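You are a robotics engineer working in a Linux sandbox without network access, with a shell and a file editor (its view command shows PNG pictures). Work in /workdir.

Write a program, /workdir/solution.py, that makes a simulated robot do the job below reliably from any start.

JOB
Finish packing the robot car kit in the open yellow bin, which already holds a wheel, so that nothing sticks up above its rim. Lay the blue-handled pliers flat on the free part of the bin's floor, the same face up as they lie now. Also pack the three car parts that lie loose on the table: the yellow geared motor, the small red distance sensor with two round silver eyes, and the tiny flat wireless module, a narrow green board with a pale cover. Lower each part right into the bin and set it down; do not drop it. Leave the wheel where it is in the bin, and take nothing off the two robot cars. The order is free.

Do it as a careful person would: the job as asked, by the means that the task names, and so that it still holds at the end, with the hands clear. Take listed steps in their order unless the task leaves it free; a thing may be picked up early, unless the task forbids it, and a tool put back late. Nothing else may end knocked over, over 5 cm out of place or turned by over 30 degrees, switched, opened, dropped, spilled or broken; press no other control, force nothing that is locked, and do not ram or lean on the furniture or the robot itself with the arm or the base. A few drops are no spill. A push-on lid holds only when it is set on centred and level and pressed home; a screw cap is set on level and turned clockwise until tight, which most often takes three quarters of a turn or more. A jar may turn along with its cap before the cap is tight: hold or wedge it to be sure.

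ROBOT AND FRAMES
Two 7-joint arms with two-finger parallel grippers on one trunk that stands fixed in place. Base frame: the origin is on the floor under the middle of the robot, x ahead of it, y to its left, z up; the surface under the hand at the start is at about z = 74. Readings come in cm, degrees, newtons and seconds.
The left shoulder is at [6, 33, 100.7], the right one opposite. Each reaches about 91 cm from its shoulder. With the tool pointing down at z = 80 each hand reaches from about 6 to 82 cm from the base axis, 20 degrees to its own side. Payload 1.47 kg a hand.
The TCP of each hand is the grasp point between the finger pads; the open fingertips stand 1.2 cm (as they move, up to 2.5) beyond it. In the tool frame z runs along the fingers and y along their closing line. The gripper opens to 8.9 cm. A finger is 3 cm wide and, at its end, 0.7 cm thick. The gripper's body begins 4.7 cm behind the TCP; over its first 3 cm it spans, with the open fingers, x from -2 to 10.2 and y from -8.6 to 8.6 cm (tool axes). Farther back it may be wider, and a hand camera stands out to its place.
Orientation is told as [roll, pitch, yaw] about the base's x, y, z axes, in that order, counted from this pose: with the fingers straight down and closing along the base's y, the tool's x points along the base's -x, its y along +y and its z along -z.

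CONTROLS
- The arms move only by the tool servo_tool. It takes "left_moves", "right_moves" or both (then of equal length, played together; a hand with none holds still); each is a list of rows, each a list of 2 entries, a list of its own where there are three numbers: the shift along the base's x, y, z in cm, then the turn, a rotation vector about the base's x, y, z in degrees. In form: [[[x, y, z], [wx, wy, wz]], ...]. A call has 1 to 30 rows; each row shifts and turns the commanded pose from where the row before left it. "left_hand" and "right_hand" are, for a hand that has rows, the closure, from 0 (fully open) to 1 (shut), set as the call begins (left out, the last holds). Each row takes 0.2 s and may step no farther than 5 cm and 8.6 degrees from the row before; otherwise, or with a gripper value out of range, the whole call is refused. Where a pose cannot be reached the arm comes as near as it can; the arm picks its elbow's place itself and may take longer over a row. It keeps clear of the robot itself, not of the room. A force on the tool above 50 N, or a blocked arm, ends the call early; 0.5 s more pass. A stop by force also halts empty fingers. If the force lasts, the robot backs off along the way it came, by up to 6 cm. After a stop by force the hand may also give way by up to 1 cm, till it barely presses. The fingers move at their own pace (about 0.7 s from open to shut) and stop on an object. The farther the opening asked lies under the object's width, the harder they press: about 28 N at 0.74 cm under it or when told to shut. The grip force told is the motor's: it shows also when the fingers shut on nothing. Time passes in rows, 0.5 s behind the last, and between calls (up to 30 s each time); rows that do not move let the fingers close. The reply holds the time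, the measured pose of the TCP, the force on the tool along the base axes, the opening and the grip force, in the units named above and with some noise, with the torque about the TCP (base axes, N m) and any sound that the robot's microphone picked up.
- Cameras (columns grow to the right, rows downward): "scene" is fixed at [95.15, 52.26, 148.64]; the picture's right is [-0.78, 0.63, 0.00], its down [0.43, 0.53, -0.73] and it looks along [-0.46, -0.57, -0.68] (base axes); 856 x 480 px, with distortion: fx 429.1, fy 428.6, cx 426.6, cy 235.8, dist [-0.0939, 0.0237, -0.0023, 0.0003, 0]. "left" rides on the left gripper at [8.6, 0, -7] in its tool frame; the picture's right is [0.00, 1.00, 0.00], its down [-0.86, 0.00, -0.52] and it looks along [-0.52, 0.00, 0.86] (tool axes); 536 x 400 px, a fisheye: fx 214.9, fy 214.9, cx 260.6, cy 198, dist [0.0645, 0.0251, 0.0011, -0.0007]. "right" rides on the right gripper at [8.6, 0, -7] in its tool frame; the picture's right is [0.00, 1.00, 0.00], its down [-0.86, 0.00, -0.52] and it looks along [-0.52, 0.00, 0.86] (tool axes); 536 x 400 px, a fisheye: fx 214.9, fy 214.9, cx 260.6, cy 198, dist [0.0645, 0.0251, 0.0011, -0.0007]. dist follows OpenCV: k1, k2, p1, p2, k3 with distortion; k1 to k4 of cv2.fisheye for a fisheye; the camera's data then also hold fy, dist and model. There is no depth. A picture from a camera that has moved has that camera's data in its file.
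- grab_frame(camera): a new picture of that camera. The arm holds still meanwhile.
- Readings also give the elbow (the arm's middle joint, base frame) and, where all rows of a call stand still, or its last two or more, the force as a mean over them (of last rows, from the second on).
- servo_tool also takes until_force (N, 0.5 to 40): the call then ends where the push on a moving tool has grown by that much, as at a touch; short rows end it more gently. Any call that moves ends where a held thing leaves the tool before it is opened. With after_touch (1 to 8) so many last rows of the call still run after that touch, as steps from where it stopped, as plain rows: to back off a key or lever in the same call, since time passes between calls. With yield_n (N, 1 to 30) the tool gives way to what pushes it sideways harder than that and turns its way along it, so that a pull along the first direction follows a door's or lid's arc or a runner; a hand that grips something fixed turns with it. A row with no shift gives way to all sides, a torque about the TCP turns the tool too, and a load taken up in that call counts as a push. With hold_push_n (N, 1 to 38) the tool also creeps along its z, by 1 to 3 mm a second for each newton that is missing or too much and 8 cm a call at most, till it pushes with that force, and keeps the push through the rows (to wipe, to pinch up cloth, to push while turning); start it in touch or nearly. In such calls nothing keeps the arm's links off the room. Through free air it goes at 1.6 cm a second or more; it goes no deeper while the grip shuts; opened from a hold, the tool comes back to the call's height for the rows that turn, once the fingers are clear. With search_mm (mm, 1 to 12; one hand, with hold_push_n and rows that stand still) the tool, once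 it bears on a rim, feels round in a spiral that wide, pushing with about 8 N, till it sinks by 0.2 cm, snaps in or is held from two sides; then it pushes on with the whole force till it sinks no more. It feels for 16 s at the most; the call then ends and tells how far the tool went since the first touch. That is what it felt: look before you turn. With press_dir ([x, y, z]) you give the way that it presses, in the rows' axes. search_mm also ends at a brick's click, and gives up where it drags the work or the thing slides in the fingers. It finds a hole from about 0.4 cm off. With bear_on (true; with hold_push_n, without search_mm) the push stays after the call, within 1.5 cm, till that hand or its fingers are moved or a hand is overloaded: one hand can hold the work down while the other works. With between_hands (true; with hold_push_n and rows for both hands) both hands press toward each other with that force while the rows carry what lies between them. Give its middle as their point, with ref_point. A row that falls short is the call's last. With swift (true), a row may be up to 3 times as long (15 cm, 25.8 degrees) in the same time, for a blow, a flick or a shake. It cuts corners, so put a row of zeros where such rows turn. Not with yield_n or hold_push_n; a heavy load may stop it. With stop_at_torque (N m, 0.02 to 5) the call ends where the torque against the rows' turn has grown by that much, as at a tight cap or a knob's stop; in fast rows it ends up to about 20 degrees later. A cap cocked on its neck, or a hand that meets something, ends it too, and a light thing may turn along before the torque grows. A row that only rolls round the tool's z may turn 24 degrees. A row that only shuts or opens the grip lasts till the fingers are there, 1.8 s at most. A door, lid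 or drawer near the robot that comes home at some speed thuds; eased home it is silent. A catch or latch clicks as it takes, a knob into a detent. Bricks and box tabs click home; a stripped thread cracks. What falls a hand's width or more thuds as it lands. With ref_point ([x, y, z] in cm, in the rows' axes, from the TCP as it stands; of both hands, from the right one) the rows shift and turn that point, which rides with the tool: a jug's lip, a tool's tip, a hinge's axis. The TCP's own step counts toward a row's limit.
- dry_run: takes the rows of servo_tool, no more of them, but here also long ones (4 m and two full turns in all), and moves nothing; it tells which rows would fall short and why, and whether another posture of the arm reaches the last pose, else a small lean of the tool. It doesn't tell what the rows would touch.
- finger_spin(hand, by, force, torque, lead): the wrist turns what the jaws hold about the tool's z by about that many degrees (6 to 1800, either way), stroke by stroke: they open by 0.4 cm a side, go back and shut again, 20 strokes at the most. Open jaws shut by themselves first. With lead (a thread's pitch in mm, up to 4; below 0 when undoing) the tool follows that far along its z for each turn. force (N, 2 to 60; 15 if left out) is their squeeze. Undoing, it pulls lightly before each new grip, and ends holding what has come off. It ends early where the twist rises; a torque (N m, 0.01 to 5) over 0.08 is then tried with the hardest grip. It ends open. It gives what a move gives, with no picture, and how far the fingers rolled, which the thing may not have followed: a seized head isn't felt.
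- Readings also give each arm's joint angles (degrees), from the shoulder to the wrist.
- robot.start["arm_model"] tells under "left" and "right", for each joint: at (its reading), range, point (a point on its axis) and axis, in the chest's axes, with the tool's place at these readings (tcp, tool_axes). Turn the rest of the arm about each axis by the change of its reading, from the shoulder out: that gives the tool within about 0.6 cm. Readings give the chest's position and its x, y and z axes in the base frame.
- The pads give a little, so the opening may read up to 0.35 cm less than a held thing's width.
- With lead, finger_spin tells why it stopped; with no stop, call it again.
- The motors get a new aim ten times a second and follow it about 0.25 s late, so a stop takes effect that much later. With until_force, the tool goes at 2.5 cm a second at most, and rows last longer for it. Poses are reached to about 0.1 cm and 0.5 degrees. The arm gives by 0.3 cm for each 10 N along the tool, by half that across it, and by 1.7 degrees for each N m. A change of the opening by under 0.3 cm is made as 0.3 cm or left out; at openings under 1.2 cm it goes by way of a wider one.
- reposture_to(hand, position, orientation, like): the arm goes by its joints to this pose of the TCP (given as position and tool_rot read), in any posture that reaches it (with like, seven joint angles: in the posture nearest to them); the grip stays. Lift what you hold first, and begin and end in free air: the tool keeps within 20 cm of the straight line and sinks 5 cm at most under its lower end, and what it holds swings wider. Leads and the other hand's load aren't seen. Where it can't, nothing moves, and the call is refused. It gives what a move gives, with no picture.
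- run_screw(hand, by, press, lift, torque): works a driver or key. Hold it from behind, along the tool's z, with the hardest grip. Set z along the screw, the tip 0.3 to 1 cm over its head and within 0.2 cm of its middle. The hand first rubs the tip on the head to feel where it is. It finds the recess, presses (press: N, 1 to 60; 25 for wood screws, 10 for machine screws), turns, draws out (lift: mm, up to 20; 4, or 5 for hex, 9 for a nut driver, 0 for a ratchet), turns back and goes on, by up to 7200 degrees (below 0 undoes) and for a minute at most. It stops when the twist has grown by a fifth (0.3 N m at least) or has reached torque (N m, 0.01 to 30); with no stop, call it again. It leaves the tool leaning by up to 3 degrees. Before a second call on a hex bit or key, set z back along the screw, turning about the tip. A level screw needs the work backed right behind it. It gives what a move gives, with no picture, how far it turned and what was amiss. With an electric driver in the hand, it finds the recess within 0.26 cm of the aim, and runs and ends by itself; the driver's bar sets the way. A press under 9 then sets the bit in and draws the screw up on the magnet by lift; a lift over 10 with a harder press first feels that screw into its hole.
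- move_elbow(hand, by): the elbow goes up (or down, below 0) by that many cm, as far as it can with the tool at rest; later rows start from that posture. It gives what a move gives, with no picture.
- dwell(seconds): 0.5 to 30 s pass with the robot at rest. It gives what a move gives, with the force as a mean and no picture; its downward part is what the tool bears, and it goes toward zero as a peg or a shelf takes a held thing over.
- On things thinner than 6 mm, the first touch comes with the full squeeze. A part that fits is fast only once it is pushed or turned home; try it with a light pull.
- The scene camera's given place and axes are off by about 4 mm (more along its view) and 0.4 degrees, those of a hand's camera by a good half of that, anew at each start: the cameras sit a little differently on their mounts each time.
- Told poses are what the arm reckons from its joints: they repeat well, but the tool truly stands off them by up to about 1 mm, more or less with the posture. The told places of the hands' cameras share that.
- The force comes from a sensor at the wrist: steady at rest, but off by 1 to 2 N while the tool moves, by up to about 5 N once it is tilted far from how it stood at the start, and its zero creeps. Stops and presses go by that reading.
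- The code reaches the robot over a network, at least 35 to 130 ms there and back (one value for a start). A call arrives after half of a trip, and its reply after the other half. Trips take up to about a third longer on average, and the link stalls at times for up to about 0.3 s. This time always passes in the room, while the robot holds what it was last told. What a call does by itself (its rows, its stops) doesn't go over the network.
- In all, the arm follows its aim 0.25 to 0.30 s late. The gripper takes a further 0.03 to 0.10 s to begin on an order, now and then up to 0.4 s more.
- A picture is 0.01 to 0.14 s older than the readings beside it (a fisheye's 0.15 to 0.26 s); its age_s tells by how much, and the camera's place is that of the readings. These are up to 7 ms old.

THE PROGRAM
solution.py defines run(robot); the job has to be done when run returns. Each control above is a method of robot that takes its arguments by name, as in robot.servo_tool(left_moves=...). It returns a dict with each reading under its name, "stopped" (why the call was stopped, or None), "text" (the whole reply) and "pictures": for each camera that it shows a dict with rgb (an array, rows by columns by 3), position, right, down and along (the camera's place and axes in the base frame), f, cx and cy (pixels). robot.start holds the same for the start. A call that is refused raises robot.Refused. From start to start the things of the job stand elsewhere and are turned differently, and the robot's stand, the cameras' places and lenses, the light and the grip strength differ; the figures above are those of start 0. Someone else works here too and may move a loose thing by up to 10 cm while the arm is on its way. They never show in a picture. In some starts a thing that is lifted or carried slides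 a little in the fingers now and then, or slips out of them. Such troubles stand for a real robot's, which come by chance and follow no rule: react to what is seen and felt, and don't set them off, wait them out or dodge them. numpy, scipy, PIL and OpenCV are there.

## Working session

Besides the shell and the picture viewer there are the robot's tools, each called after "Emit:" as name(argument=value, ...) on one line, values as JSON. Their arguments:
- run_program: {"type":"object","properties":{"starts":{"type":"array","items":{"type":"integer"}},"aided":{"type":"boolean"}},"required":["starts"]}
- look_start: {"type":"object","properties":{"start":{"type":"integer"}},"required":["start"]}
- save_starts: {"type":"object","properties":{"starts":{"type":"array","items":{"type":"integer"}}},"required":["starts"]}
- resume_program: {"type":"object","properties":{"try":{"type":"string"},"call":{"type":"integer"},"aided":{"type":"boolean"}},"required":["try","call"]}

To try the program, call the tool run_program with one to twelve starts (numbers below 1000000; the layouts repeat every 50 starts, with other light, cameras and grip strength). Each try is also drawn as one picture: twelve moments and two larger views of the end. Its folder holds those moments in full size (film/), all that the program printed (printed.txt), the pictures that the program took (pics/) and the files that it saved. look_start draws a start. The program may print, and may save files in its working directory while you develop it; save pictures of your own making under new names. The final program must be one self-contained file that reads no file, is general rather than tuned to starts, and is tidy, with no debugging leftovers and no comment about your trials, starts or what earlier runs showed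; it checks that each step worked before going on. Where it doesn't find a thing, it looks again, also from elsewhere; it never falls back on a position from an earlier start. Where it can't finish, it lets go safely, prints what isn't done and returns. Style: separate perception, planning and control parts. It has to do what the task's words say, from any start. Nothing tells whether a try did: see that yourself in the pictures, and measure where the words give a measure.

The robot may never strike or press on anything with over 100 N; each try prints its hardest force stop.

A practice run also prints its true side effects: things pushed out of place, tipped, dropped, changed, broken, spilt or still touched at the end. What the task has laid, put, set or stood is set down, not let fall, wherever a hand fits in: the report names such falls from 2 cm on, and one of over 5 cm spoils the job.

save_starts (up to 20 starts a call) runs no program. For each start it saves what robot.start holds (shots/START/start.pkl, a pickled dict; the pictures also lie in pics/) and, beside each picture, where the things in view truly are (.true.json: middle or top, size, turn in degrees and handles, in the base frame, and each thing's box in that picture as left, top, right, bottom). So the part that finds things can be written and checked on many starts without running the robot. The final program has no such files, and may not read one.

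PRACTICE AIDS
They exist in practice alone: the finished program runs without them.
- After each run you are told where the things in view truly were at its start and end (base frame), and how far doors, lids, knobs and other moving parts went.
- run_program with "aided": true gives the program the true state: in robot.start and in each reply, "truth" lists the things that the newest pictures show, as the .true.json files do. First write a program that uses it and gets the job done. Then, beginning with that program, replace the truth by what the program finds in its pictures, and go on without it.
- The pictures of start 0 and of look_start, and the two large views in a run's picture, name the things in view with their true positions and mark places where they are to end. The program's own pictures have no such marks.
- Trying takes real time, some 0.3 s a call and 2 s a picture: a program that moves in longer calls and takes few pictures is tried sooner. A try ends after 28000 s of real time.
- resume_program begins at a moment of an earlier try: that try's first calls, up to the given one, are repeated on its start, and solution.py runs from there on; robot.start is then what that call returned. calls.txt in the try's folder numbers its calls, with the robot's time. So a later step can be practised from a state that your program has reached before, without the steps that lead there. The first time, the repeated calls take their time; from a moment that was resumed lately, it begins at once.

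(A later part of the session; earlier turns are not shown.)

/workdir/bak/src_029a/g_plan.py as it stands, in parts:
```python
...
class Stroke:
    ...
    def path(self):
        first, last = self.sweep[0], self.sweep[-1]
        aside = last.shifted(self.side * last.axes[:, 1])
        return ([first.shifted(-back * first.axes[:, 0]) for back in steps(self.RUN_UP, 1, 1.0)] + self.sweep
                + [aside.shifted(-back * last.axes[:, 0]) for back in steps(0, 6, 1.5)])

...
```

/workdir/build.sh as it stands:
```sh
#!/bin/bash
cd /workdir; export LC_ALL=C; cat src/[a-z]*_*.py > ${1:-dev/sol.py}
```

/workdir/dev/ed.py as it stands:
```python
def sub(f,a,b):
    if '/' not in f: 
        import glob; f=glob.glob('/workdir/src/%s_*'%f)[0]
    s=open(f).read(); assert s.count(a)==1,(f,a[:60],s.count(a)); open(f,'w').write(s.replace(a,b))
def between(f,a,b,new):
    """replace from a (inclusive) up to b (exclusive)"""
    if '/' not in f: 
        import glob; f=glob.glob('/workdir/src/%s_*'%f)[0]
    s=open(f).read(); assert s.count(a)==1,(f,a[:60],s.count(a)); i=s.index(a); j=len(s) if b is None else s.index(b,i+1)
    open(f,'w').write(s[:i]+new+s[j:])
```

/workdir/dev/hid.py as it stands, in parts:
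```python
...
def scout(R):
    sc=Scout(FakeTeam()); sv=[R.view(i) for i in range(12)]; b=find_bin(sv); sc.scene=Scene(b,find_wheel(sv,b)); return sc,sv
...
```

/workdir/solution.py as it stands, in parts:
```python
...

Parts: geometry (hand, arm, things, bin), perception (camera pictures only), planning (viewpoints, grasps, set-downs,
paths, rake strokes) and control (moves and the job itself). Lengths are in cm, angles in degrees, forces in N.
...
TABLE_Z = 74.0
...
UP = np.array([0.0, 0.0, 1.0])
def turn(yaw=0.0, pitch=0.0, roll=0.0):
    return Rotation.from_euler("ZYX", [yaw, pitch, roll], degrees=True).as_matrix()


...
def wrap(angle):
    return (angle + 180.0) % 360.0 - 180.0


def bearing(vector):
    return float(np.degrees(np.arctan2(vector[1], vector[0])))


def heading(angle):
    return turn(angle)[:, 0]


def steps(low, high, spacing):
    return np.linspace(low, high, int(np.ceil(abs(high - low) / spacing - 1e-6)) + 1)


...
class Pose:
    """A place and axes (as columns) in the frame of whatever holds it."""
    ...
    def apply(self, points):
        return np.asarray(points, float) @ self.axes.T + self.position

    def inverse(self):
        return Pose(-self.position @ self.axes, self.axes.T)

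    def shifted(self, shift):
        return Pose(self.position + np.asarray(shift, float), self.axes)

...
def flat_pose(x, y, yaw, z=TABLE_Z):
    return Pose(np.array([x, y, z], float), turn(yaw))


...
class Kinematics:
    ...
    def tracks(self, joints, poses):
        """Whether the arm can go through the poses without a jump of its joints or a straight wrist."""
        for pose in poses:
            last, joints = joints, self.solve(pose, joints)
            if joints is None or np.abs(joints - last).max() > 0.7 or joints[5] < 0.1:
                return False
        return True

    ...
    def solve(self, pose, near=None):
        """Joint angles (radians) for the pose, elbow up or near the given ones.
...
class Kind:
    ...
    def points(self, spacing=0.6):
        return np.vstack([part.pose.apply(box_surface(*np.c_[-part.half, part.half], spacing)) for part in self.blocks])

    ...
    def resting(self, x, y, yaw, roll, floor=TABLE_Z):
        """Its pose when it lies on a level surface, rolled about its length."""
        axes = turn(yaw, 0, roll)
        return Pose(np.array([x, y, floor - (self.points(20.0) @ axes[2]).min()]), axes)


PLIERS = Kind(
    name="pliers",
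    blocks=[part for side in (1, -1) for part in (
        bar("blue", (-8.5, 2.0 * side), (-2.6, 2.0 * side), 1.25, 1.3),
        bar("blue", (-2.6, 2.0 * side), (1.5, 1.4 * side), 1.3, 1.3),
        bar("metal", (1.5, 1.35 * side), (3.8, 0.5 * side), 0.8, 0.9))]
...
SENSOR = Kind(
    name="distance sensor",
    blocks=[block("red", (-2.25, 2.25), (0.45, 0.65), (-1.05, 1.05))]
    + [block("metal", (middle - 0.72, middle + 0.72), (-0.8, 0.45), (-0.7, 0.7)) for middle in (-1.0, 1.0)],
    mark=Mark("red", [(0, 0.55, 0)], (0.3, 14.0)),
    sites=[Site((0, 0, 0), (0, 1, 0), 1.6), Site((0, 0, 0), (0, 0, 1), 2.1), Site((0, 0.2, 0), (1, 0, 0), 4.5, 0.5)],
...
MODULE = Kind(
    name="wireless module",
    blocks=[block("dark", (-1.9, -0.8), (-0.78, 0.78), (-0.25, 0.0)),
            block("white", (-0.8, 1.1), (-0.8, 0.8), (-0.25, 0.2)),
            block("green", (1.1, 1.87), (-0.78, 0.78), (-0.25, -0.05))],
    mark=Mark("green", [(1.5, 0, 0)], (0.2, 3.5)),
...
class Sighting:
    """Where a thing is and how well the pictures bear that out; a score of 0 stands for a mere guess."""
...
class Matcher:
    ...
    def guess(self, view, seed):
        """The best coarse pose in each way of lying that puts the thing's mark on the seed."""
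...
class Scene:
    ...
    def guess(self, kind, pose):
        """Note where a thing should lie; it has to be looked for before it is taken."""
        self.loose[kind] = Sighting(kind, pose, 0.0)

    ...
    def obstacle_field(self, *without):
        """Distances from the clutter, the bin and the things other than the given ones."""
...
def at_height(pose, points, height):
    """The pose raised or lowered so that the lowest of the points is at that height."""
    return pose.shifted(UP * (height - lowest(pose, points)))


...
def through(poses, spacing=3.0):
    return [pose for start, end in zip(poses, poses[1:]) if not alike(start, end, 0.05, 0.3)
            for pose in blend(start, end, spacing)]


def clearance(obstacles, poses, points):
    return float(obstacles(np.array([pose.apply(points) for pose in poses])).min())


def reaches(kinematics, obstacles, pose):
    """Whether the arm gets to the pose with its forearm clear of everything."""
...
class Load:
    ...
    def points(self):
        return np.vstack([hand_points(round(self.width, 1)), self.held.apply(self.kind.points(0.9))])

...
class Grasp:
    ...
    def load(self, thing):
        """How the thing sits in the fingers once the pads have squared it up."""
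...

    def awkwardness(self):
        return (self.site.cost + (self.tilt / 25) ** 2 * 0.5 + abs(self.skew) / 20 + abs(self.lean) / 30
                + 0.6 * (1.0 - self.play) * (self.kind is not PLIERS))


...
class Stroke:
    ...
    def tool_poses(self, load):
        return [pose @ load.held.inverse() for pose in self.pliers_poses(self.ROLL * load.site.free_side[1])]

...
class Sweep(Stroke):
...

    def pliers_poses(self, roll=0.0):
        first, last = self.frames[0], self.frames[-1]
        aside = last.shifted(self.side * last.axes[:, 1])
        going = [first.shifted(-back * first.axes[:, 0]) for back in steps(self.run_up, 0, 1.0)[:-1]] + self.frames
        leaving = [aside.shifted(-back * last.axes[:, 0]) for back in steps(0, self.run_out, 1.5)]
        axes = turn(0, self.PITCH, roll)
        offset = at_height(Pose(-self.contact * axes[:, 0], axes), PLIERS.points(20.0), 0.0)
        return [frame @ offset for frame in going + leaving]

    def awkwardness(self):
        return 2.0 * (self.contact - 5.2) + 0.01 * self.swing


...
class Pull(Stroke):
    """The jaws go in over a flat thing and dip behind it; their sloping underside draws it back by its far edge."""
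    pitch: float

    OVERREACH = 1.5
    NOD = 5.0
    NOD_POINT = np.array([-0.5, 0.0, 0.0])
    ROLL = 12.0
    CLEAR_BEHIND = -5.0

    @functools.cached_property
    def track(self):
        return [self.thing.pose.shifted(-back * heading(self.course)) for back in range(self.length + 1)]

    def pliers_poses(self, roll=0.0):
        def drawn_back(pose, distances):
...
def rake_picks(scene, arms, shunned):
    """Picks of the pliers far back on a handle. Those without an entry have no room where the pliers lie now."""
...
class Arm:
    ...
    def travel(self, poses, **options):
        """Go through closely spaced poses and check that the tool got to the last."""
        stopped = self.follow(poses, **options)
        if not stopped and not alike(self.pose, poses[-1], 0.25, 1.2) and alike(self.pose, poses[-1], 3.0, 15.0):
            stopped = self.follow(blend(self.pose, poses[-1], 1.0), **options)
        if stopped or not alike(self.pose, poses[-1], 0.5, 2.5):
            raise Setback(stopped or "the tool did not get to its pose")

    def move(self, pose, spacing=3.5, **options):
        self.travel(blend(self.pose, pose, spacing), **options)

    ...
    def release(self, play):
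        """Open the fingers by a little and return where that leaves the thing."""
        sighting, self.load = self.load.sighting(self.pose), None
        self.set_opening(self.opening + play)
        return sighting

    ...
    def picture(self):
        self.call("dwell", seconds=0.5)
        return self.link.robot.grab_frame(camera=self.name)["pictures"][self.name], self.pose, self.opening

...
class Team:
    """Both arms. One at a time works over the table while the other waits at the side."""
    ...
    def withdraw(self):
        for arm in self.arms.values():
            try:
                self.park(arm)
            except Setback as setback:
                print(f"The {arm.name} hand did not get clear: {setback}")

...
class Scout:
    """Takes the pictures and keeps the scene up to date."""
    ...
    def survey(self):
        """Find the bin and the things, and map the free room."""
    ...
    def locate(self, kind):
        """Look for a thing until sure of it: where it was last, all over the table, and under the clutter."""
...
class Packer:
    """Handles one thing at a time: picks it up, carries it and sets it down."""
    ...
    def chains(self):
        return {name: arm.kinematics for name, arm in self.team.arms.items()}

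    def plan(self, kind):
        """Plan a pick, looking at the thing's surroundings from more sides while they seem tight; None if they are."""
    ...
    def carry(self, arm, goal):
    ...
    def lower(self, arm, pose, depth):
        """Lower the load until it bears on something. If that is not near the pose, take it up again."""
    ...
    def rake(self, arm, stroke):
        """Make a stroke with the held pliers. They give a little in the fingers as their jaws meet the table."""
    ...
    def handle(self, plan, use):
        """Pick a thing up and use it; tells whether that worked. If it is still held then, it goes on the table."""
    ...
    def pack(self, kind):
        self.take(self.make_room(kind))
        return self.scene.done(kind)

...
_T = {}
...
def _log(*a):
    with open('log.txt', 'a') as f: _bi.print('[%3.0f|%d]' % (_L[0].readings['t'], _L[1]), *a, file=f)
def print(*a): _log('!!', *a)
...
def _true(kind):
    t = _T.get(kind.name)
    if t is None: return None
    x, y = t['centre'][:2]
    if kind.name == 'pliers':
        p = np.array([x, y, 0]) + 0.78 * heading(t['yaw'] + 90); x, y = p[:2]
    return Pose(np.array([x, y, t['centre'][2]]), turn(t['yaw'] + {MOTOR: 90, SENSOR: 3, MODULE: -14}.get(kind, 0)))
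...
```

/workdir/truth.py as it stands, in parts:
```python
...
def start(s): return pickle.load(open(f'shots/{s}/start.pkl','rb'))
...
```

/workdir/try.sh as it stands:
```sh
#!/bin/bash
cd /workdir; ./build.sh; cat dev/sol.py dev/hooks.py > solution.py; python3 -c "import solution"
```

```bash
cd /workdir; ./build.sh bak/final_071.py; cd runs; for s in 98 148 147 140; do echo == $s; grep "!!\|search\|candid\|plan_rake\|setback\|comb\|measure_load" 071_start$s/log.txt | cut -c1-170; done
```

```text
== 98
[186|117] candidates #31 ['0.37 [ 52. -33.]', '0.36 [ 53. -24.]', '0.36 [47. 19.]', '0.35 [ 60. -21.]', '0.33 [ 46. -10.]', '0.33 [15. 21.]']
[279|163] search_edges False #40
[541|279] candidates #63 ['0.80 [51.  9.]', '0.69 [52. 16.]', '0.68 [ 51. -15.]', '0.63 [50.  4.]', '0.55 [ 53. -26.]']
[587|305] comb ['0.57']
[587|305] search_hollows True #68
[587|305] search #12-68 0.57 [82.07 23.76]
[711|361] plan_rake err [ 0.27 -0.54 -0.05] 17 tilt 0/0 at [51.02  8.75]
[784|380] !! LAID READY left -2.0 55 10 0.00 [58.26 11.26]
[883|432] search #93-95 0.90 [58.57 11.32]
[914|447] plan_rake err [ 0.27 -0.54 -0.05] 17 tilt 0/0 at [51.02  8.75]
[967|459] !! RAKE l u-3 tilt 27 Pull [-10, 12, 14, 13, 6] from [82.1 23.8] to [70.3 25.8]
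[975|462] measure_load err [ 0.08 -0.09 -0.16] 1 tilt 18/19
[1040|567] !! car moved max 0.5 end 0.1
[1072|586] search #102-104 0.84 [70.78 26.53]
[1154|622] search #108-110 0.91 [59.93 11.03]
[1351|700] !! Everything is packed.
== 148
[189|127] candidates #33 ['0.42 [48. 19.]', '0.42 [51.  9.]', '0.36 [ 54. -25.]', '0.34 [ 43. -24.]', '0.34 [ 56. -42.]', '0.32 [15. 21.]']
[280|174] search_edges True #42
[280|174] search #12-42 0.55 [81.99 23.99]
[409|231] plan_rake err [ 0.19 -0.31 -0.05] 23 tilt 0/0 at [50.98  8.98]
[460|243] !! RAKE l u-3 tilt -7 Pull [-30, 15, 14, 12, 6] from [82. 24.] to [69.  31.5]
[472|247] measure_load err [-0.19 -0.01  0.13] -1 tilt 18/19
[532|358] !! car moved max 1.1 end 1.1
[565|378] search #59-61 0.80 [70.34 32.35]
[682|430] search #71-73 0.93 [52.18  8.24]
[816|486]   setback it does not lie as it did in close_in
[816|486] !! distance sensor: it does not lie as it did
[884|513] !! Everything is packed.
== 147
[170|107] candidates #29 ['0.45 [43. 30.]', '0.44 [48. 19.]', '0.43 [35.  0.]', '0.37 [ 51. -44.]', '0.36 [ 63. -17.]', '0.34 [ 57. -42.]']
[258|153] search_edges False #38
[457|244] candidates #56 ['0.75 [53. 10.]', '0.69 [ 51. -15.]', '0.64 [ 49. -45.]', '0.63 [ 53. -42.]', '0.61 [50.  4.]', '0.54 [ 23. -70.]']
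[510|270] comb ['0.59', '0.56']
[510|270] search_hollows True #61
[510|270] search #12-61 0.59 [88.29 18.48]
[685|342] plan_rake err [ 0.99 -0.12 -0.05] 3 tilt 0/0 at [52.22  8.56]
[751|360] !! LAID READY left -1.92 -30 -15 0.00 [67.31 14.25]
[827|402] search #85-87 0.92 [67.46 14.05]
[856|417] plan_rake err [ 0.99 -0.12 -0.05] 3 tilt 0/0 at [52.22  8.56]
[907|429] !! RAKE l u-3 tilt -23 Pull [-15, 12, 8, 13, 6] from [88.3 18.5] to [76.7 21.6]
[913|432] measure_load err [0.26 0.14 0.15] 1 tilt 14/14
[972|537] !! car moved max 0.2 end 0.1
[974|539] !! no way up in carry 1.81
[974|539] !! no way up in carry 1.81
[974|539] !! no way up in carry 1.81
[974|539] !! no way up in carry 1.81
[1143|652] search_edges True #118
[1143|652] search #94-118 0.60 [84.25 19.32]
[1263|710] search #130-132 0.92 [67.08 14.17]
[1294|725] plan_rake err [ 0.25 -0.28 -0.05] 3 tilt 0/0 at [48.18  9.4 ]
[1330|737] !! RAKE l u-3 tilt -7 Pull [-35, 12, 14, 12, 6] from [84.3 19.3] to [74.4 26.2]
[1345|742] measure_load err [ 0.22 -0.19  0.09] -1 tilt 18/19
[1406|843] !! car moved max 0.1 end 0.1
[1414|847]   setback reposture_to was refused: it found no way there; nothing mov in carry
[1448|866] search #139-141 0.82 [74.6  26.58]
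[1523|900] search #145-147 0.92 [64.24 27.74]
[1648|952] !! Everything is packed.
== 140
[192|122] search_edges True #32
[192|122] search #12-32 0.63 [82.   16.06]
[401|205] plan_rake err [ 0.4  -0.04 -0.05] -8 tilt 0/0 at [50.92  0.99]
[432|217] !! RAKE l u-3 tilt -22 Pull [25, 15, 8, 11, 6] from [82.  16.1] to [68.4  9.7]
[443|221] measure_load err [-0.    0.04 -0.04] -1 tilt 14/15
[511|328] !! car moved max 0.0 end 0.0
[694|441] search_edges True #76
[694|441] search #52-76 0.61 [81.84 16.16]
[815|499] search #88-90 0.93 [50.82  9.88]
[845|514] plan_rake err [ 0.54  0.16 -0.05] -12 tilt 0/0 at [50.76  1.09]
[876|526] !! RAKE l u-3 tilt -22 Pull [50, 18, 8, 10, 6] from [81.8 16.2] to [70.3  2.4]
[888|530] measure_load err [0.15 0.04 0.01] -1 tilt 14/14
[960|643] !! car moved max 0.0 end 0.0
[1017|678] search #97-102 0.67 [79.96 13.93]
[1119|735] search #114-116 0.93 [51.06  9.77]
[1148|750] plan_rake err [ 0.26 -0.07 -0.05] -9 tilt 0/0 at [48.89 -1.14]
[1180|762] !! RAKE l u-3 tilt 3 Pull [0, 15, 8, 10, 6] from [80.  13.9] to [65.  13.9]
[1190|766] measure_load err [ 0.04 -0.13  0.2 ] -1 tilt 14/14
[1258|872] !! car moved max 0.0 end 0.0
[1315|906] search #123-128 0.64 [78.74 14.02]
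[1436|968] search #141-143 0.92 [50.92  9.67]
[1467|983] plan_rake err [ 0.24 -0.08 -0.05] -7 tilt 0/0 at [47.67 -1.05]
[1502|995] !! RAKE l u-3 tilt -3 Pull [20, 12, 8, 7, 6] from [78.7 14. ] to [67.5  9.9]
[1512|999] measure_load err [-0.01  0.01 -0.13] -0 tilt 14/15
[1570|1088] !! car moved max 0.0 end 0.0
[1627|1123] search #150-155 0.64 [77.98 13.96]
[1748|1185] search #168-170 0.92 [50.73  9.62]
[1779|1200] plan_rake err [ 0.18 -0.04 -0.05] -4 tilt 0/0 at [46.9  -1.11]
[1812|1212] !! RAKE l u-3 tilt -13 Sweep [30, 15, -1, 5.2, 60, 6, 6] from [78. 14.] to [63.5 17.6]
[1823|1216] measure_load err [-0.07  0.09 -0.03] 0 tilt 10/11
[1872|1293] !! car moved max 0.0 end 0.0
[1904|1312] search #177-179 0.84 [65.56 17.43]
[1985|1346] search #183-185 0.93 [50.84  9.83]
[2115|1398] !! Everything is packed.
```

```bash
cd /workdir; cat dev/x_pull2.py; cut -c1-200 runs/067_start89/log.txt | grep -v "held\|carry" | head -40; grep -h "held\|measure_load" runs/071_start140/log.txt | cut -c1-100 | sed -n 2,16p
```

```text
def run(robot):
    team = Team(robot); scout = Scout(team); scout.survey(); P = Packer(team, scout); sc = scout.scene
    P.pack(SENSOR)
    def lay(a):
        ob = sc.obstacle_field()
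        pose = max((flat_pose(76, 16, y, 74.25) @ a.load.held.inverse() for y in (90, -90)), key=lambda p: reaches(a.kinematics, ob, p.shifted([3, 0, 6])) + 0.01 * clearance(ob, [p], a.points))
        P.carry(a, pose.shifted(UP * 4)); P.lower(a, pose, 1.2); s = a.release(2.0); sc.guess(MODULE, s.pose); a.move(a.pose.shifted(UP * 8))
    for _ in range(3):
        if P.handle(P.plan(MODULE), lay): break
    for _ in range(3):
      try:
        scout.locate(PLIERS)
        picks = [p for p in rake_picks(sc, P.chains, []) if p.entry and p.hand == 'left' and p.grasp.tilt == 30]
        pick = [p for p in picks if p.grasp.load(sc.loose[PLIERS].pose).held.axes[0, 0] > 0][0]
        arm = team.arms['left']
        P.pinch(arm, pick.grasp, P.close_in(arm, pick))
        break
      except Setback: pass
    kind = MODULE
    m = sc.loose.pop(kind).pose
    def pl(course, pitch, place, z):
        axes = turn(course, pitch, 10.0 * arm.load.site.free_side[1])
        return at_height(Pose(place - 8.6 * axes[:, 0], axes), PLIERS.points(20.0), TABLE_Z + z)
    def truth():
        arm.move(arm.pose.shifted(UP * 3)); arm.picture()
        t = _true(kind); return kind.resting(*t.position[:2], bearing(t.axes[:, 0]), 0)
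    def push(course, start, end):
        tool = lambda place, z: pl(course, 10, place, z) @ arm.load.held.inverse()
        P.carry(arm, tool(start, 3)); scout.measure_load(arm)
        arm.move(tool(start, 1.5))
        arm.follow(blend(arm.pose, tool(start, -0.6), 0.15), until_force=4.0)
        z = arm.pose.position[2] - tool(start, 0).position[2]
        arm.travel(through([arm.pose, tool(end, z + 0.12)], 0.4), until_force=6.0)
        return truth()
    def pull(course, pitch, tip, back):
        along = heading(course)
        P.carry(arm, (pl(course, pitch, tip - back * along, 3) @ arm.load.held.inverse())); scout.measure_load(arm)
        T = lambda p: p @ arm.load.held.inverse()
        dipped = pl(course, pitch, tip, 0)
        axes = turn(course, pitch - 5, 10.0 * arm.load.site.free_side[1]); pivot = np.array([-0.5, 0, 0])
        raised = Pose(dipped.apply(pivot) - axes @ pivot, axes)
        start = T(dipped.shifted(-back * along))
        arm.move(start.shifted(UP * 1.5))
        arm.follow(blend(arm.pose, start.shifted(-0.6 * UP), 0.15), until_force=4.0)
        z = arm.pose.position[2] + 0.12 - start.position[2]
        way = [T(p).shifted(UP * z) for p in (raised.shifted(-back * along), raised, dipped, dipped.shifted(-7.5 * along))]
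        stop = arm.follow(through([arm.pose] + way, 0.35), until_force=6.0)
        return truth(), z, bool(stop)
    for pitch, behind, rel in ((9, 2.3, 90), (9, 1.5, 90), (7, 2.0, 90), (7, 3.0, 90), (5, 2.0, 90), (9, 2.3, 0), (9, 1.5, 0), (7, 2.0, 0), (7, 3.0, 0), (9, 2.3, 25), (7, 2.0, -25)):
        yaw = wrap(2 * bearing(m.axes[:, 0])) / 2
        goal = np.array([79.0, 16.0, 74.25]); c = float(np.clip(bearing(goal - m.position), -30, 30))
        if goal[0] - m.position[0] > 2: m = push(c, m.position - 2.8 * heading(c), m.position + (goal[0] - m.position[0] - 1.5) * heading(c))
        yaw = wrap(2 * bearing(m.axes[:, 0])) / 2
        course = float(np.clip(wrap(2 * (yaw + rel)) / 2, -15, 25)); along = heading(course)
        pts = m.apply(MODULE.points(0.2)); side = np.abs((pts - m.position) @ heading(course + 90)) < 0.6
        far = ((pts[side] - m.position) @ along).max()
        t, z, stop = pull(course, pitch, m.position + along * (far + behind), 2 * far + behind + 2); d = t.position - m.position
        _log('!! PULL pitch', pitch, 'behind', behind, 'rel %.0f' % (wrap(2 * (course - yaw)) / 2), 'z %.2f' % z, stop, 'moved along %.1f across %.1f turn %.0f' % (-d @ along, d @ heading(course + 90), wrap(bearing(t.axes[:, 0]) - bearing(m.axes[:, 0]))), t.position, 'w %.2f' % arm.opening)
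        m = t
    sc.guess(kind, m)
    P.let_go(arm, pick.grasp.tool_pose(flat_pose(60, 5, 0, 74.8)))
[ 41|38] survey [41.01 10.06] 0.1 true [41.0, 10.0] 0.0 wheel [3.25 5.25] wire 0.67 [72.35 24.74] | plie 0.89 [61.04  4.69] | gear 0.75 [ 50.26 -17.77] | dist 0.89 [74.85  8.93]
[ 41|38] plan distan left site [0.  0.  1.6] flip -1 skew 0 tilt 10 lean 10 play 1.0 strain 0.41 cost 1.05 lvl 0.4 -> [ 3.5  -3.75] [-170.   10.   10.]
[ 76|44] close_in #12 0.76 err [-0.    0.25  0.  ] -2 tilt 17/17
[ 94|53] measure_bin [41.03 10.03] -0.3 true [41.0, 10.0] 0.0
[111|57] lower True early -0.04 at [ 3.5  -4.    3.79] [180.  10.   5.] F [ 0.  -0.2  0.4] w 1.40
[121|64] confirm #14 True err [0.36 0.05 0.  ] 1 tilt 17/17 at [ 3.95 -4.16  1.3 ] bin [41.03 10.03] -0.3 true [41.0, 10.0] 0.0
[121|64] plan wirele left site [0.  0.  1.6] flip -1 skew 0 tilt 0 lean 0 play 1.0 strain 0.00 cost 1.34 lvl 0.4 -> [ 1.5 -7.5] [ 60.   0. -15.]
[140|69] close_in #15 0.65 err [ 0.03 -0.03 -0.05] -2 tilt 0/0
[164|79] lower True early -0.04 at [34.94  6.12  2.65] [90.  0. -0.] F [0.  0.  0.6] w 1.59
[177|87] close_in #16 0.92 err [ 0.01 -0.06  0.  ] 0 tilt 1/0
[196|96] measure_load err [ 0.02 -0.02 -0.18] 1 tilt 14/14
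[210|106] measure_load err [-0.02 -0.02 -0.25] -0 tilt 11/14
[225|113] !! PULL pitch 9 behind 2.3 rel -90 z -0.48 False moved along 7.5 across -0.0 turn 1 [70.8  15.9  74.25] w 1.40
[231|116] measure_load err [ 0.06 -0.1  -0.22] -1 tilt 10/14
[247|125] measure_load err [-0.01 -0.01 -0.19] 0 tilt 10/14
[262|132] !! PULL pitch 9 behind 1.5 rel -90 z -0.47 False moved along 7.6 across 0.1 turn 1 [70.7  15.9  74.25] w 1.40
[268|135] measure_load err [ 0.07 -0.02 -0.17] -1 tilt 9/14
[284|144] measure_load err [ 0.05  0.09 -0.11] 1 tilt 8/12
[299|151] !! PULL pitch 7 behind 2.0 rel -90 z -0.46 False moved along 7.5 across -0.0 turn -2 [70.9  15.7  74.25] w 1.35
[305|154] measure_load err [-0.05  0.05 -0.1 ] -3 tilt 7/14
[321|163] measure_load err [ 0.03  0.04 -0.04] -1 tilt 6/12
[330|170] !! PULL pitch 7 behind 3.0 rel -90 z -0.58 True moved along 0.0 across 0.0 turn 0 [78.4  15.9  74.25] w 1.35
[340|176] measure_load err [-0.06  0.09  0.26] -1 tilt 5/11
[358|184] !! PULL pitch 5 behind 2.0 rel -90 z -0.18 False moved along 7.0 across -0.0 turn -1 [71.4  15.5  74.25] w 1.35
[367|190] measure_load err [-0.05  0.04  0.27] -2 tilt 6/14
[383|199] measure_load err [-0.06  0.03  0.32] -2 tilt 4/14
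[400|206] !! PULL pitch 9 behind 2.3 rel -47 z -0.57 False moved along 7.6 across 0.2 turn 0 [71.4  12.3  74.25] w 1.35
[405|209] measure_load err [-0.07  0.05  0.25] -3 tilt 3/14
[422|218] measure_load err [-0.07  0.06  0.27] -2 tilt 2/13
[439|225] !! PULL pitch 9 behind 1.5 rel -35 z -0.42 False moved along 5.9 across -0.2 turn 1 [70.7  10.3  74.25] w 1.35
[444|228] measure_load err [-0.07  0.11  0.31] -3 tilt 3/14
[461|237] measure_load err [-0.01  0.21  0.4 ] -3 tilt 1/12
[478|245] !! PULL pitch 7 behind 2.0 rel 35 z 1.14 False moved along -4.8 across 0.2 turn -14 [81.7  13.9  74.25] w 1.35
[482|248]   setback they have swung open in measure_load
[340|179]   held #44 w 1.36 err [ 0.08 -0.02 -0.18] -1 tilt 5/6
[432|217] pinch w 1.40 held [-2.14 -1.59  3.72]
[443|221]   held #50 w 1.40 err [-0.12  0.07 -0.04] 1 tilt 14/15
[443|221] measure_load err [-0.    0.04 -0.04] -1 tilt 14/15
[512|330]   held #51 w 1.36 err [-0.04  0.2  -0.11] -1 tilt 9/12
[876|526] pinch w 1.40 held [-2.23 -1.6   3.73]
[888|530]   held #95 w 1.40 err [-0.17  0.05  0.01] 1 tilt 14/14
[888|530] measure_load err [0.15 0.04 0.01] -1 tilt 14/14
[962|645]   held #96 w 1.36 err [ 0.22  0.13 -0.12] -1 tilt 9/12
[1180|762] pinch w 1.44 held [ 3.1  -1.61  2.51]
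[1190|766]   held #121 w 1.44 err [-0.03 -0.19  0.2 ] -0 tilt 14/14
[1190|766] measure_load err [ 0.04 -0.13  0.2 ] -1 tilt 14/14
[1259|874]   held #122 w 1.44 err [ 0.01 -0.11  0.14] -1 tilt 6/12
[1502|995] pinch w 1.44 held [-3.19 -1.6   2.52]
[1512|999]   held #148 w 1.44 err [ 0.    0.09 -0.13] 1 tilt 14/15
```

```bash
cd /workdir/dev && cat > e10.py <<'E'
from ed import *
between('g','''    def pliers_poses(self, roll=0.0):
        def drawn_back''','''    def awkwardness(self):
        return 0.1 * (14''','''    def dipped(self, back, roll):
        """The pliers with their tip on the table, when they have drawn the thing back by so much."""
        thing, corners = self.thing.pose, PLIERS.points(20.0)
        offsets = self.thing.kind.points(0.3) @ thing.axes.T @ turn(self.course)
        behind = offsets[np.abs(offsets[:, 1]) < 0.6, 0].max() + self.OVERREACH
        axes = turn(self.course, min(self.pitch + self.STEEPENING * back, self.STEEPEST), roll)
        middle = thing.position + (behind - back) * heading(self.course) - corners[:, 0].max() * axes[:, 0]
        return at_height(Pose(middle, axes), corners, TABLE_Z)

    def pliers_poses(self, roll=0.0):
        def raised(pose, distances):
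            axes = turn(self.course, -self.NOD) @ turn(-self.course) @ pose.axes
            middle = pose.apply(self.NOD_POINT) - axes @ self.NOD_POINT
            return [Pose(middle - distance * heading(self.course), axes) for distance in distances]

        pulling = [self.dipped(back, roll) for back in range(self.length + 1)]
        going = [pulling[0].shifted(-self.run_up * heading(self.course))] + raised(pulling[0], steps(self.run_up, 0, 1.0))
        return going + pulling + raised(pulling[-1], steps(0, self.run_out, 1.5))

''')
sub('g','    OVERREACH = 1.5\n','    OVERREACH = 1.5\n    STEEPENING = 2.0\n    STEEPEST = 16.0\n')
E
python3 e10.py; cat > x_pull3.py <<'E'

def run(robot):
    team = Team(robot); scout = Scout(team); scout.survey(); P = Packer(team, scout); sc = scout.scene
    P.pack(SENSOR)
    def lay(a):
        ob = sc.obstacle_field()
        pose = max((flat_pose(77, 16, y, 74.25) @ a.load.held.inverse() for y in (90, -90)), key=lambda p: reaches(a.kinematics, ob, p.shifted([3, 0, 6])) + 0.01 * clearance(ob, [p], a.points))
        P.carry(a, pose.shifted(UP * 4)); P.lower(a, pose, 1.2); s = a.release(2.0); sc.guess(MODULE, s.pose); a.move(a.pose.shifted(UP * 8))
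    def gently(arm, poses, place):
        arm.travel(through([arm.pose] + poses, 0.35), until_force=6.0)
    P.go_gently = gently
    V = [(8, 0, 1.9, 25), (8, 2, 1.9, 25), (8, 0, 1.0, 25), (8, 2, 1.0, 25), (8, 2, 2.5, 25), (8, 4, 1.9, 25), (11, 0, 1.9, 25), (11, 2, 1.4, 25), (8, 0, 1.9, 0), (8, 2, 1.9, 0)]
    if robot.start['t'] is not None and int(abs(robot.start['pictures']['scene']['position'][0]) * 100) % 2: V = V[::-1]
    m = None
    for pitch, steep, over, course in V:
      try:
        if m is None or m.position[0] < 70.5:
            for _ in range(3):
                if P.handle(P.plan(MODULE), lay): break
            scout.locate(MODULE)
        scout.locate(PLIERS)
        picks = [p for p in rake_picks(sc, P.chains, []) if p.entry and p.hand == 'left' and p.grasp.tilt == -20 and p.grasp.site.point[0] > -4]
        pick = [p for p in picks if p.grasp.load(sc.loose[PLIERS].pose).held.axes[0, 0] < 0 or True]
        t = _true(MODULE); m = MODULE.resting(*t.position[:2], bearing(t.axes[:, 0]), 0)
        s = Pull(Sighting(MODULE, m, 1), course, 4, pitch); s.OVERREACH, s.STEEPENING, s.run_up, s.run_out = over, steep, 6, 1.5
        ob = sc.obstacle_field(MODULE, PLIERS); pl = sc.loose[PLIERS].pose
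        pick = [p for p in pick if all(reaches(P.chains['left'], ob, q) for q in s.tool_poses(p.grasp.load(pl))[::4]) and P.chains['left'].tracks(P.chains['left'].solve(s.tool_poses(p.grasp.load(pl))[0]), s.tool_poses(p.grasp.load(pl)))][0]
        out = []
        def use(arm):
            P.rake(arm, s); arm.move(arm.pose.shifted(UP * 8)); arm.picture(); out.append(_T['pliers']['tilt'])
        P.handle(pick, use)
        scout.locate(MODULE); t = _true(MODULE); d = t.position - m.position
        _log('!! PULL', pitch, steep, over, course, 'side', pick.grasp.site.point[1], 'rel %.0f' % (wrap(2 * (course - bearing(m.axes[:, 0]))) / 2), 'moved %.1f across %.1f turn %.0f' % (-d @ heading(course), d @ heading(course + 90), wrap(bearing(t.axes[:, 0]) - bearing(m.axes[:, 0]))), out)
        m = t
      except Exception as e: _log('!! ERR', repr(e))
    team.withdraw()
E
cd ..; ./try.sh; cat dev/x_pull3.py >> solution.py; python3 - <<'E'
import sys; sys.path.insert(0,'dev')
from rv import *
s=Pull(Sighting(MODULE,MODULE.resting(77,16,90,0),1),25,6,8); s.run_up=3; s.run_out=1.5
for p in s.pliers_poses(12): print(p.position,p.apply(np.array([8.6,0,-.4])),np.degrees(np.arcsin(p.axes[2])))
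E
```

```text
[68.9  12.22 75.87] [76.53 15.87 74.29] [-8.   11.88 75.61]
[68.9  12.22 75.92] [76.63 15.92 75.08] [-3.   11.98 77.64]
[69.81 12.65 75.92] [77.54 16.34 75.08] [-3.   11.98 77.64]
[70.71 13.07 75.92] [78.44 16.76 75.08] [-3.   11.98 77.64]
[71.62 13.49 75.92] [79.35 17.19 75.08] [-3.   11.98 77.64]
[71.62 13.49 75.87] [79.25 17.14 74.29] [-8.   11.88 75.61]
[70.75 13.09 76.08] [78.33 16.71 74.2 ] [-10.    11.82  74.43]
[69.9  12.69 76.3 ] [77.41 16.28 74.13] [-12.    11.73  73.09]
[69.05 12.29 76.59] [76.49 15.86 74.13] [-14.    11.64  71.64]
[68.22 11.9  76.88] [75.58 15.43 74.13] [-16.    11.53  70.09]
[67.31 11.48 76.88] [74.67 15.01 74.13] [-16.    11.53  70.09]
[66.4  11.06 76.88] [73.76 14.58 74.13] [-16.    11.53  70.09]
[66.41 11.06 76.92] [73.96 14.67 74.89] [-11.    11.78  73.78]
[65.05 10.43 76.92] [72.6  14.04 74.89] [-11.    11.78  73.78]
```

Emit:
run_program(starts=[89,139], aided=true)

```text
start 89: the program ran to its end; ended at 1450 s after 753 calls; force stops 0; side effects: none; picture: runs/072_start89/film.png
truly, at the start (base frame, cm): pliers middle [60.1, 4.7, 74.8], turned -88.0 degrees; parts bin top [41.0, 10.0, 74.4], turned 0.0 degrees; wireless module middle [72.2, 24.7, 74.3], turned 51.0 degrees; parts bin middle [41.0, 10.0, 80.2], turned 0.0 degrees; geared motor middle [50.1, -18.0, 75.1], turned -25.0 degrees; distance sensor middle [74.7, 8.9, 74.9], turned -113.0 degrees; spare wheel middle [44.4, 15.5, 75.6], turned -90.0 degrees; empty tape core middle [58.5, -15.5, 74.9], turned -90.0 degrees
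truly, at the end (base frame, cm): pliers middle [58.8, 5.3, 74.8], turned -88.0 degrees; wireless module middle [73.6, 14.6, 74.3], turned 105.0 degrees; parts bin middle [41.0, 10.0, 80.2], turned 0.0 degrees; geared motor middle [50.1, -18.0, 75.1], turned -25.0 degrees; kitchen scale tare button middle [37.4, 68.5, 75.9], slid to -0.0 (shut 0.0, open 0.2); sponge middle [48.5, -64.0, 75.6]
truly, parts that move: kitchen scale tare button slides from 0 (shut) to 2 (open) mm: -0 at the start, -0 to -0 on the way, -0 at the end; tester plunger slides from 0 (shut) to 8 (open) mm: -0 at the start, -0 to -0 on the way, -0 at the end; test wheel turns from 0 (shut) to 360 (open) degrees: -0 at the start, -0 to -0 on the way, -0 at the end; voltage dial turns from 0 (shut) to 270 (open) degrees: 0 at the start, 0 to 0 on the way, 0 at the end; supply switch turns from -12 (shut) to 12 (open) degrees: -12 at the start, -12 to -12 on the way, -12 at the end; caster fork turns from 0 (shut) to 360 (open) degrees: -0.3 at the start, -0.3 to -0.3 on the way, -0.3 at the end; caster wheel turns from 0 (shut) to 360 (open) degrees: 2.8 at the start, 2.8 to 2.8 on the way, 2.8 at the end; drive wheel turns from 0 (shut) to 360 (open) degrees: -0 at the start, -0 to -0 on the way, -0 at the end

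start 139: the program ran to its end; ended at 1474 s after 768 calls; force stops 0; side effects: none; picture: runs/072_start139/film.png
truly, at the start (base frame, cm): pliers middle [60.1, 4.7, 74.8], turned -88.0 degrees; parts bin top [41.0, 10.0, 74.4], turned 0.0 degrees; wireless module middle [72.2, 24.7, 74.3], turned 51.0 degrees; parts bin middle [41.0, 10.0, 80.2], turned 0.0 degrees; geared motor middle [50.1, -18.0, 75.1], turned -25.0 degrees; distance sensor middle [74.7, 8.9, 74.9], turned -113.0 degrees; spare wheel middle [44.4, 15.5, 75.6], turned -90.0 degrees
truly, at the end (base frame, cm): pliers middle [60.5, 4.9, 74.8], turned -85.0 degrees; parts bin top [41.0, 10.0, 74.4], turned 0.0 degrees; wireless module middle [75.6, 16.1, 74.3], turned 107.0 degrees; parts bin middle [41.0, 10.0, 80.2], turned 0.0 degrees; geared motor middle [50.1, -18.0, 75.1], turned -25.0 degrees; distance sensor middle [44.1, 5.8, 75.3], turned -175.0 degrees; kitchen scale tare button middle [37.4, 68.5, 75.9], slid to -0.0 (shut 0.0, open 0.2); sponge middle [48.5, -64.0, 75.6]
truly, parts that move: kitchen scale tare button slides from 0 (shut) to 2 (open) mm: -0 at the start, -0 to -0 on the way, -0 at the end; tester plunger slides from 0 (shut) to 8 (open) mm: -0 at the start, -0 to -0 on the way, -0 at the end; test wheel turns from 0 (shut) to 360 (open) degrees: -0 at the start, -0 to -0 on the way, -0 at the end; voltage dial turns from 0 (shut) to 270 (open) degrees: 0 at the start, 0 to 0 on the way, 0 at the end; supply switch turns from -12 (shut) to 12 (open) degrees: -12 at the start, -12 to -12 on the way, -12 at the end; drive wheel turns from 0 (shut) to 360 (open) degrees: -0 at the start, -0 to -0 on the way, -0 at the end; upload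 button slides from 0 (shut) to 1 (open) mm: -0 at the start, -0 to -0 on the way, -0 at the end; caster wheel turns from 0 (shut) to 360 (open) degrees: 2.8 at the start, 2.8 to 2.8 on the way, 2.8 at the end
```

```bash
cd /workdir/runs; for s in 89 139; do echo == $s; grep "!! [PE]\|setback" 072_start$s/log.txt | cut -c1-170; done
```

```text
== 89
[175|79]   setback the tool did not get to its pose in carry
[258|112]   setback the tool did not get to its pose in carry
[436|202] !! PULL 8 2 1.9 0 side -1.92 rel 88 moved 3.8 across -0.0 turn -2 [12]
[508|243]   setback the tool did not get to its pose in put_on_table
[521|254] !! PULL 8 0 1.9 0 side 1.92 rel -90 moved 1.9 across 0.2 turn 0 [10]
[612|306] !! PULL 11 2 1.4 25 side 1.92 rel -65 moved 3.8 across 0.2 turn 0 [11]
[781|388] !! PULL 11 0 1.9 25 side 1.92 rel -66 moved 1.8 across 0.3 turn -1 [11]
[867|439] !! PULL 8 4 1.9 25 side 1.92 rel -65 moved 3.8 across -0.0 turn 2 [11]
[956|490] !! PULL 8 2 2.5 25 side 1.92 rel -67 moved 2.9 across 0.1 turn 1 [12]
[1107|569] !! PULL 8 2 1.0 25 side 1.92 rel -66 moved 3.7 across 0.3 turn 0 [11]
[1197|620] !! PULL 8 0 1.0 25 side 1.92 rel -66 moved 3.0 across 0.1 turn 2 [10]
[1284|671] !! PULL 8 2 1.9 25 side 1.92 rel -68 moved 3.6 across 0.1 turn 0 [12]
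[1447|752] !! PULL 8 0 1.9 25 side 1.92 rel -65 moved 3.8 across 0.1 turn 1 [12]
== 139
[179|79]   setback the tool did not get to its pose in carry
[232|102]   setback it does not lie as it did in close_in
[398|185] !! PULL 8 2 1.9 0 side -1.92 rel 89 moved 3.7 across -0.0 turn -1 [13]
[472|227]   setback the tool did not get to its pose in put_on_table
[486|238] !! PULL 8 0 1.9 0 side 1.92 rel -90 moved 3.9 across -0.0 turn 1 [12]
[651|319] !! PULL 11 2 1.4 25 side 1.92 rel -66 moved 4.0 across -0.0 turn -3 [14]
[741|371] !! PULL 11 0 1.9 25 side 1.92 rel -63 moved 3.9 across -0.3 turn 4 [12]
[907|453] !! PULL 8 4 1.9 25 side 1.92 rel -66 moved 4.0 across -0.1 turn 1 [14]
[996|505] !! PULL 8 2 2.5 25 side 1.92 rel -67 moved 4.0 across 0.2 turn 0 [14]
[1145|584] !! PULL 8 2 1.0 25 side 1.92 rel -66 moved 2.4 across 0.2 turn 0 [10]
[1232|636] !! PULL 8 0 1.0 25 side 1.92 rel -66 moved 2.7 across 0.2 turn 1 [10]
[1321|688] !! PULL 8 2 1.9 25 side 1.92 rel -67 moved 4.1 across 0.0 turn 1 [14]
[1471|767] !! PULL 8 0 1.9 25 side 1.92 rel -66 moved 1.2 across 0.8 turn 2 [10]
```

```bash
cd /workdir; ls; ls runs | tail -30; wc -l src/*.py; awk 'length>120 {print FILENAME": "FNR}' src/*.py; cat try.sh build.sh
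```

```text
bak
build.sh
dev
pics
runs
shots
solution.py
src
start0
truth.py
try.sh
061_start98
062_start48
063_start40
063_start47
063_start48
064_start89
065_start89
066_start89
067_start89
068_start128
068_start51
068_start87
068_start90
068_start97
068_start98
069_start90
069_start97
069_start98
070_start128
070_start51
070_start87
070_start90
070_start97
070_start98
071_start140
071_start147
071_start148
071_start98
072_start139
072_start89
    21 src/a_head.py
   198 src/b_geometry.py
   144 src/bb_things.py
   152 src/c_view.py
   278 src/d_match.py
    95 src/e_bin.py
   189 src/f_space.py
   673 src/g_plan.py
   710 src/h_control.py
  2460 total
src/g_plan.py: 579
#!/bin/bash
cd /workdir; ./build.sh; cat dev/sol.py dev/hooks.py > solution.py; python3 -c "import solution"
#!/bin/bash
cd /workdir; export LC_ALL=C; cat src/[a-z]*_*.py > ${1:-dev/sol.py}
```

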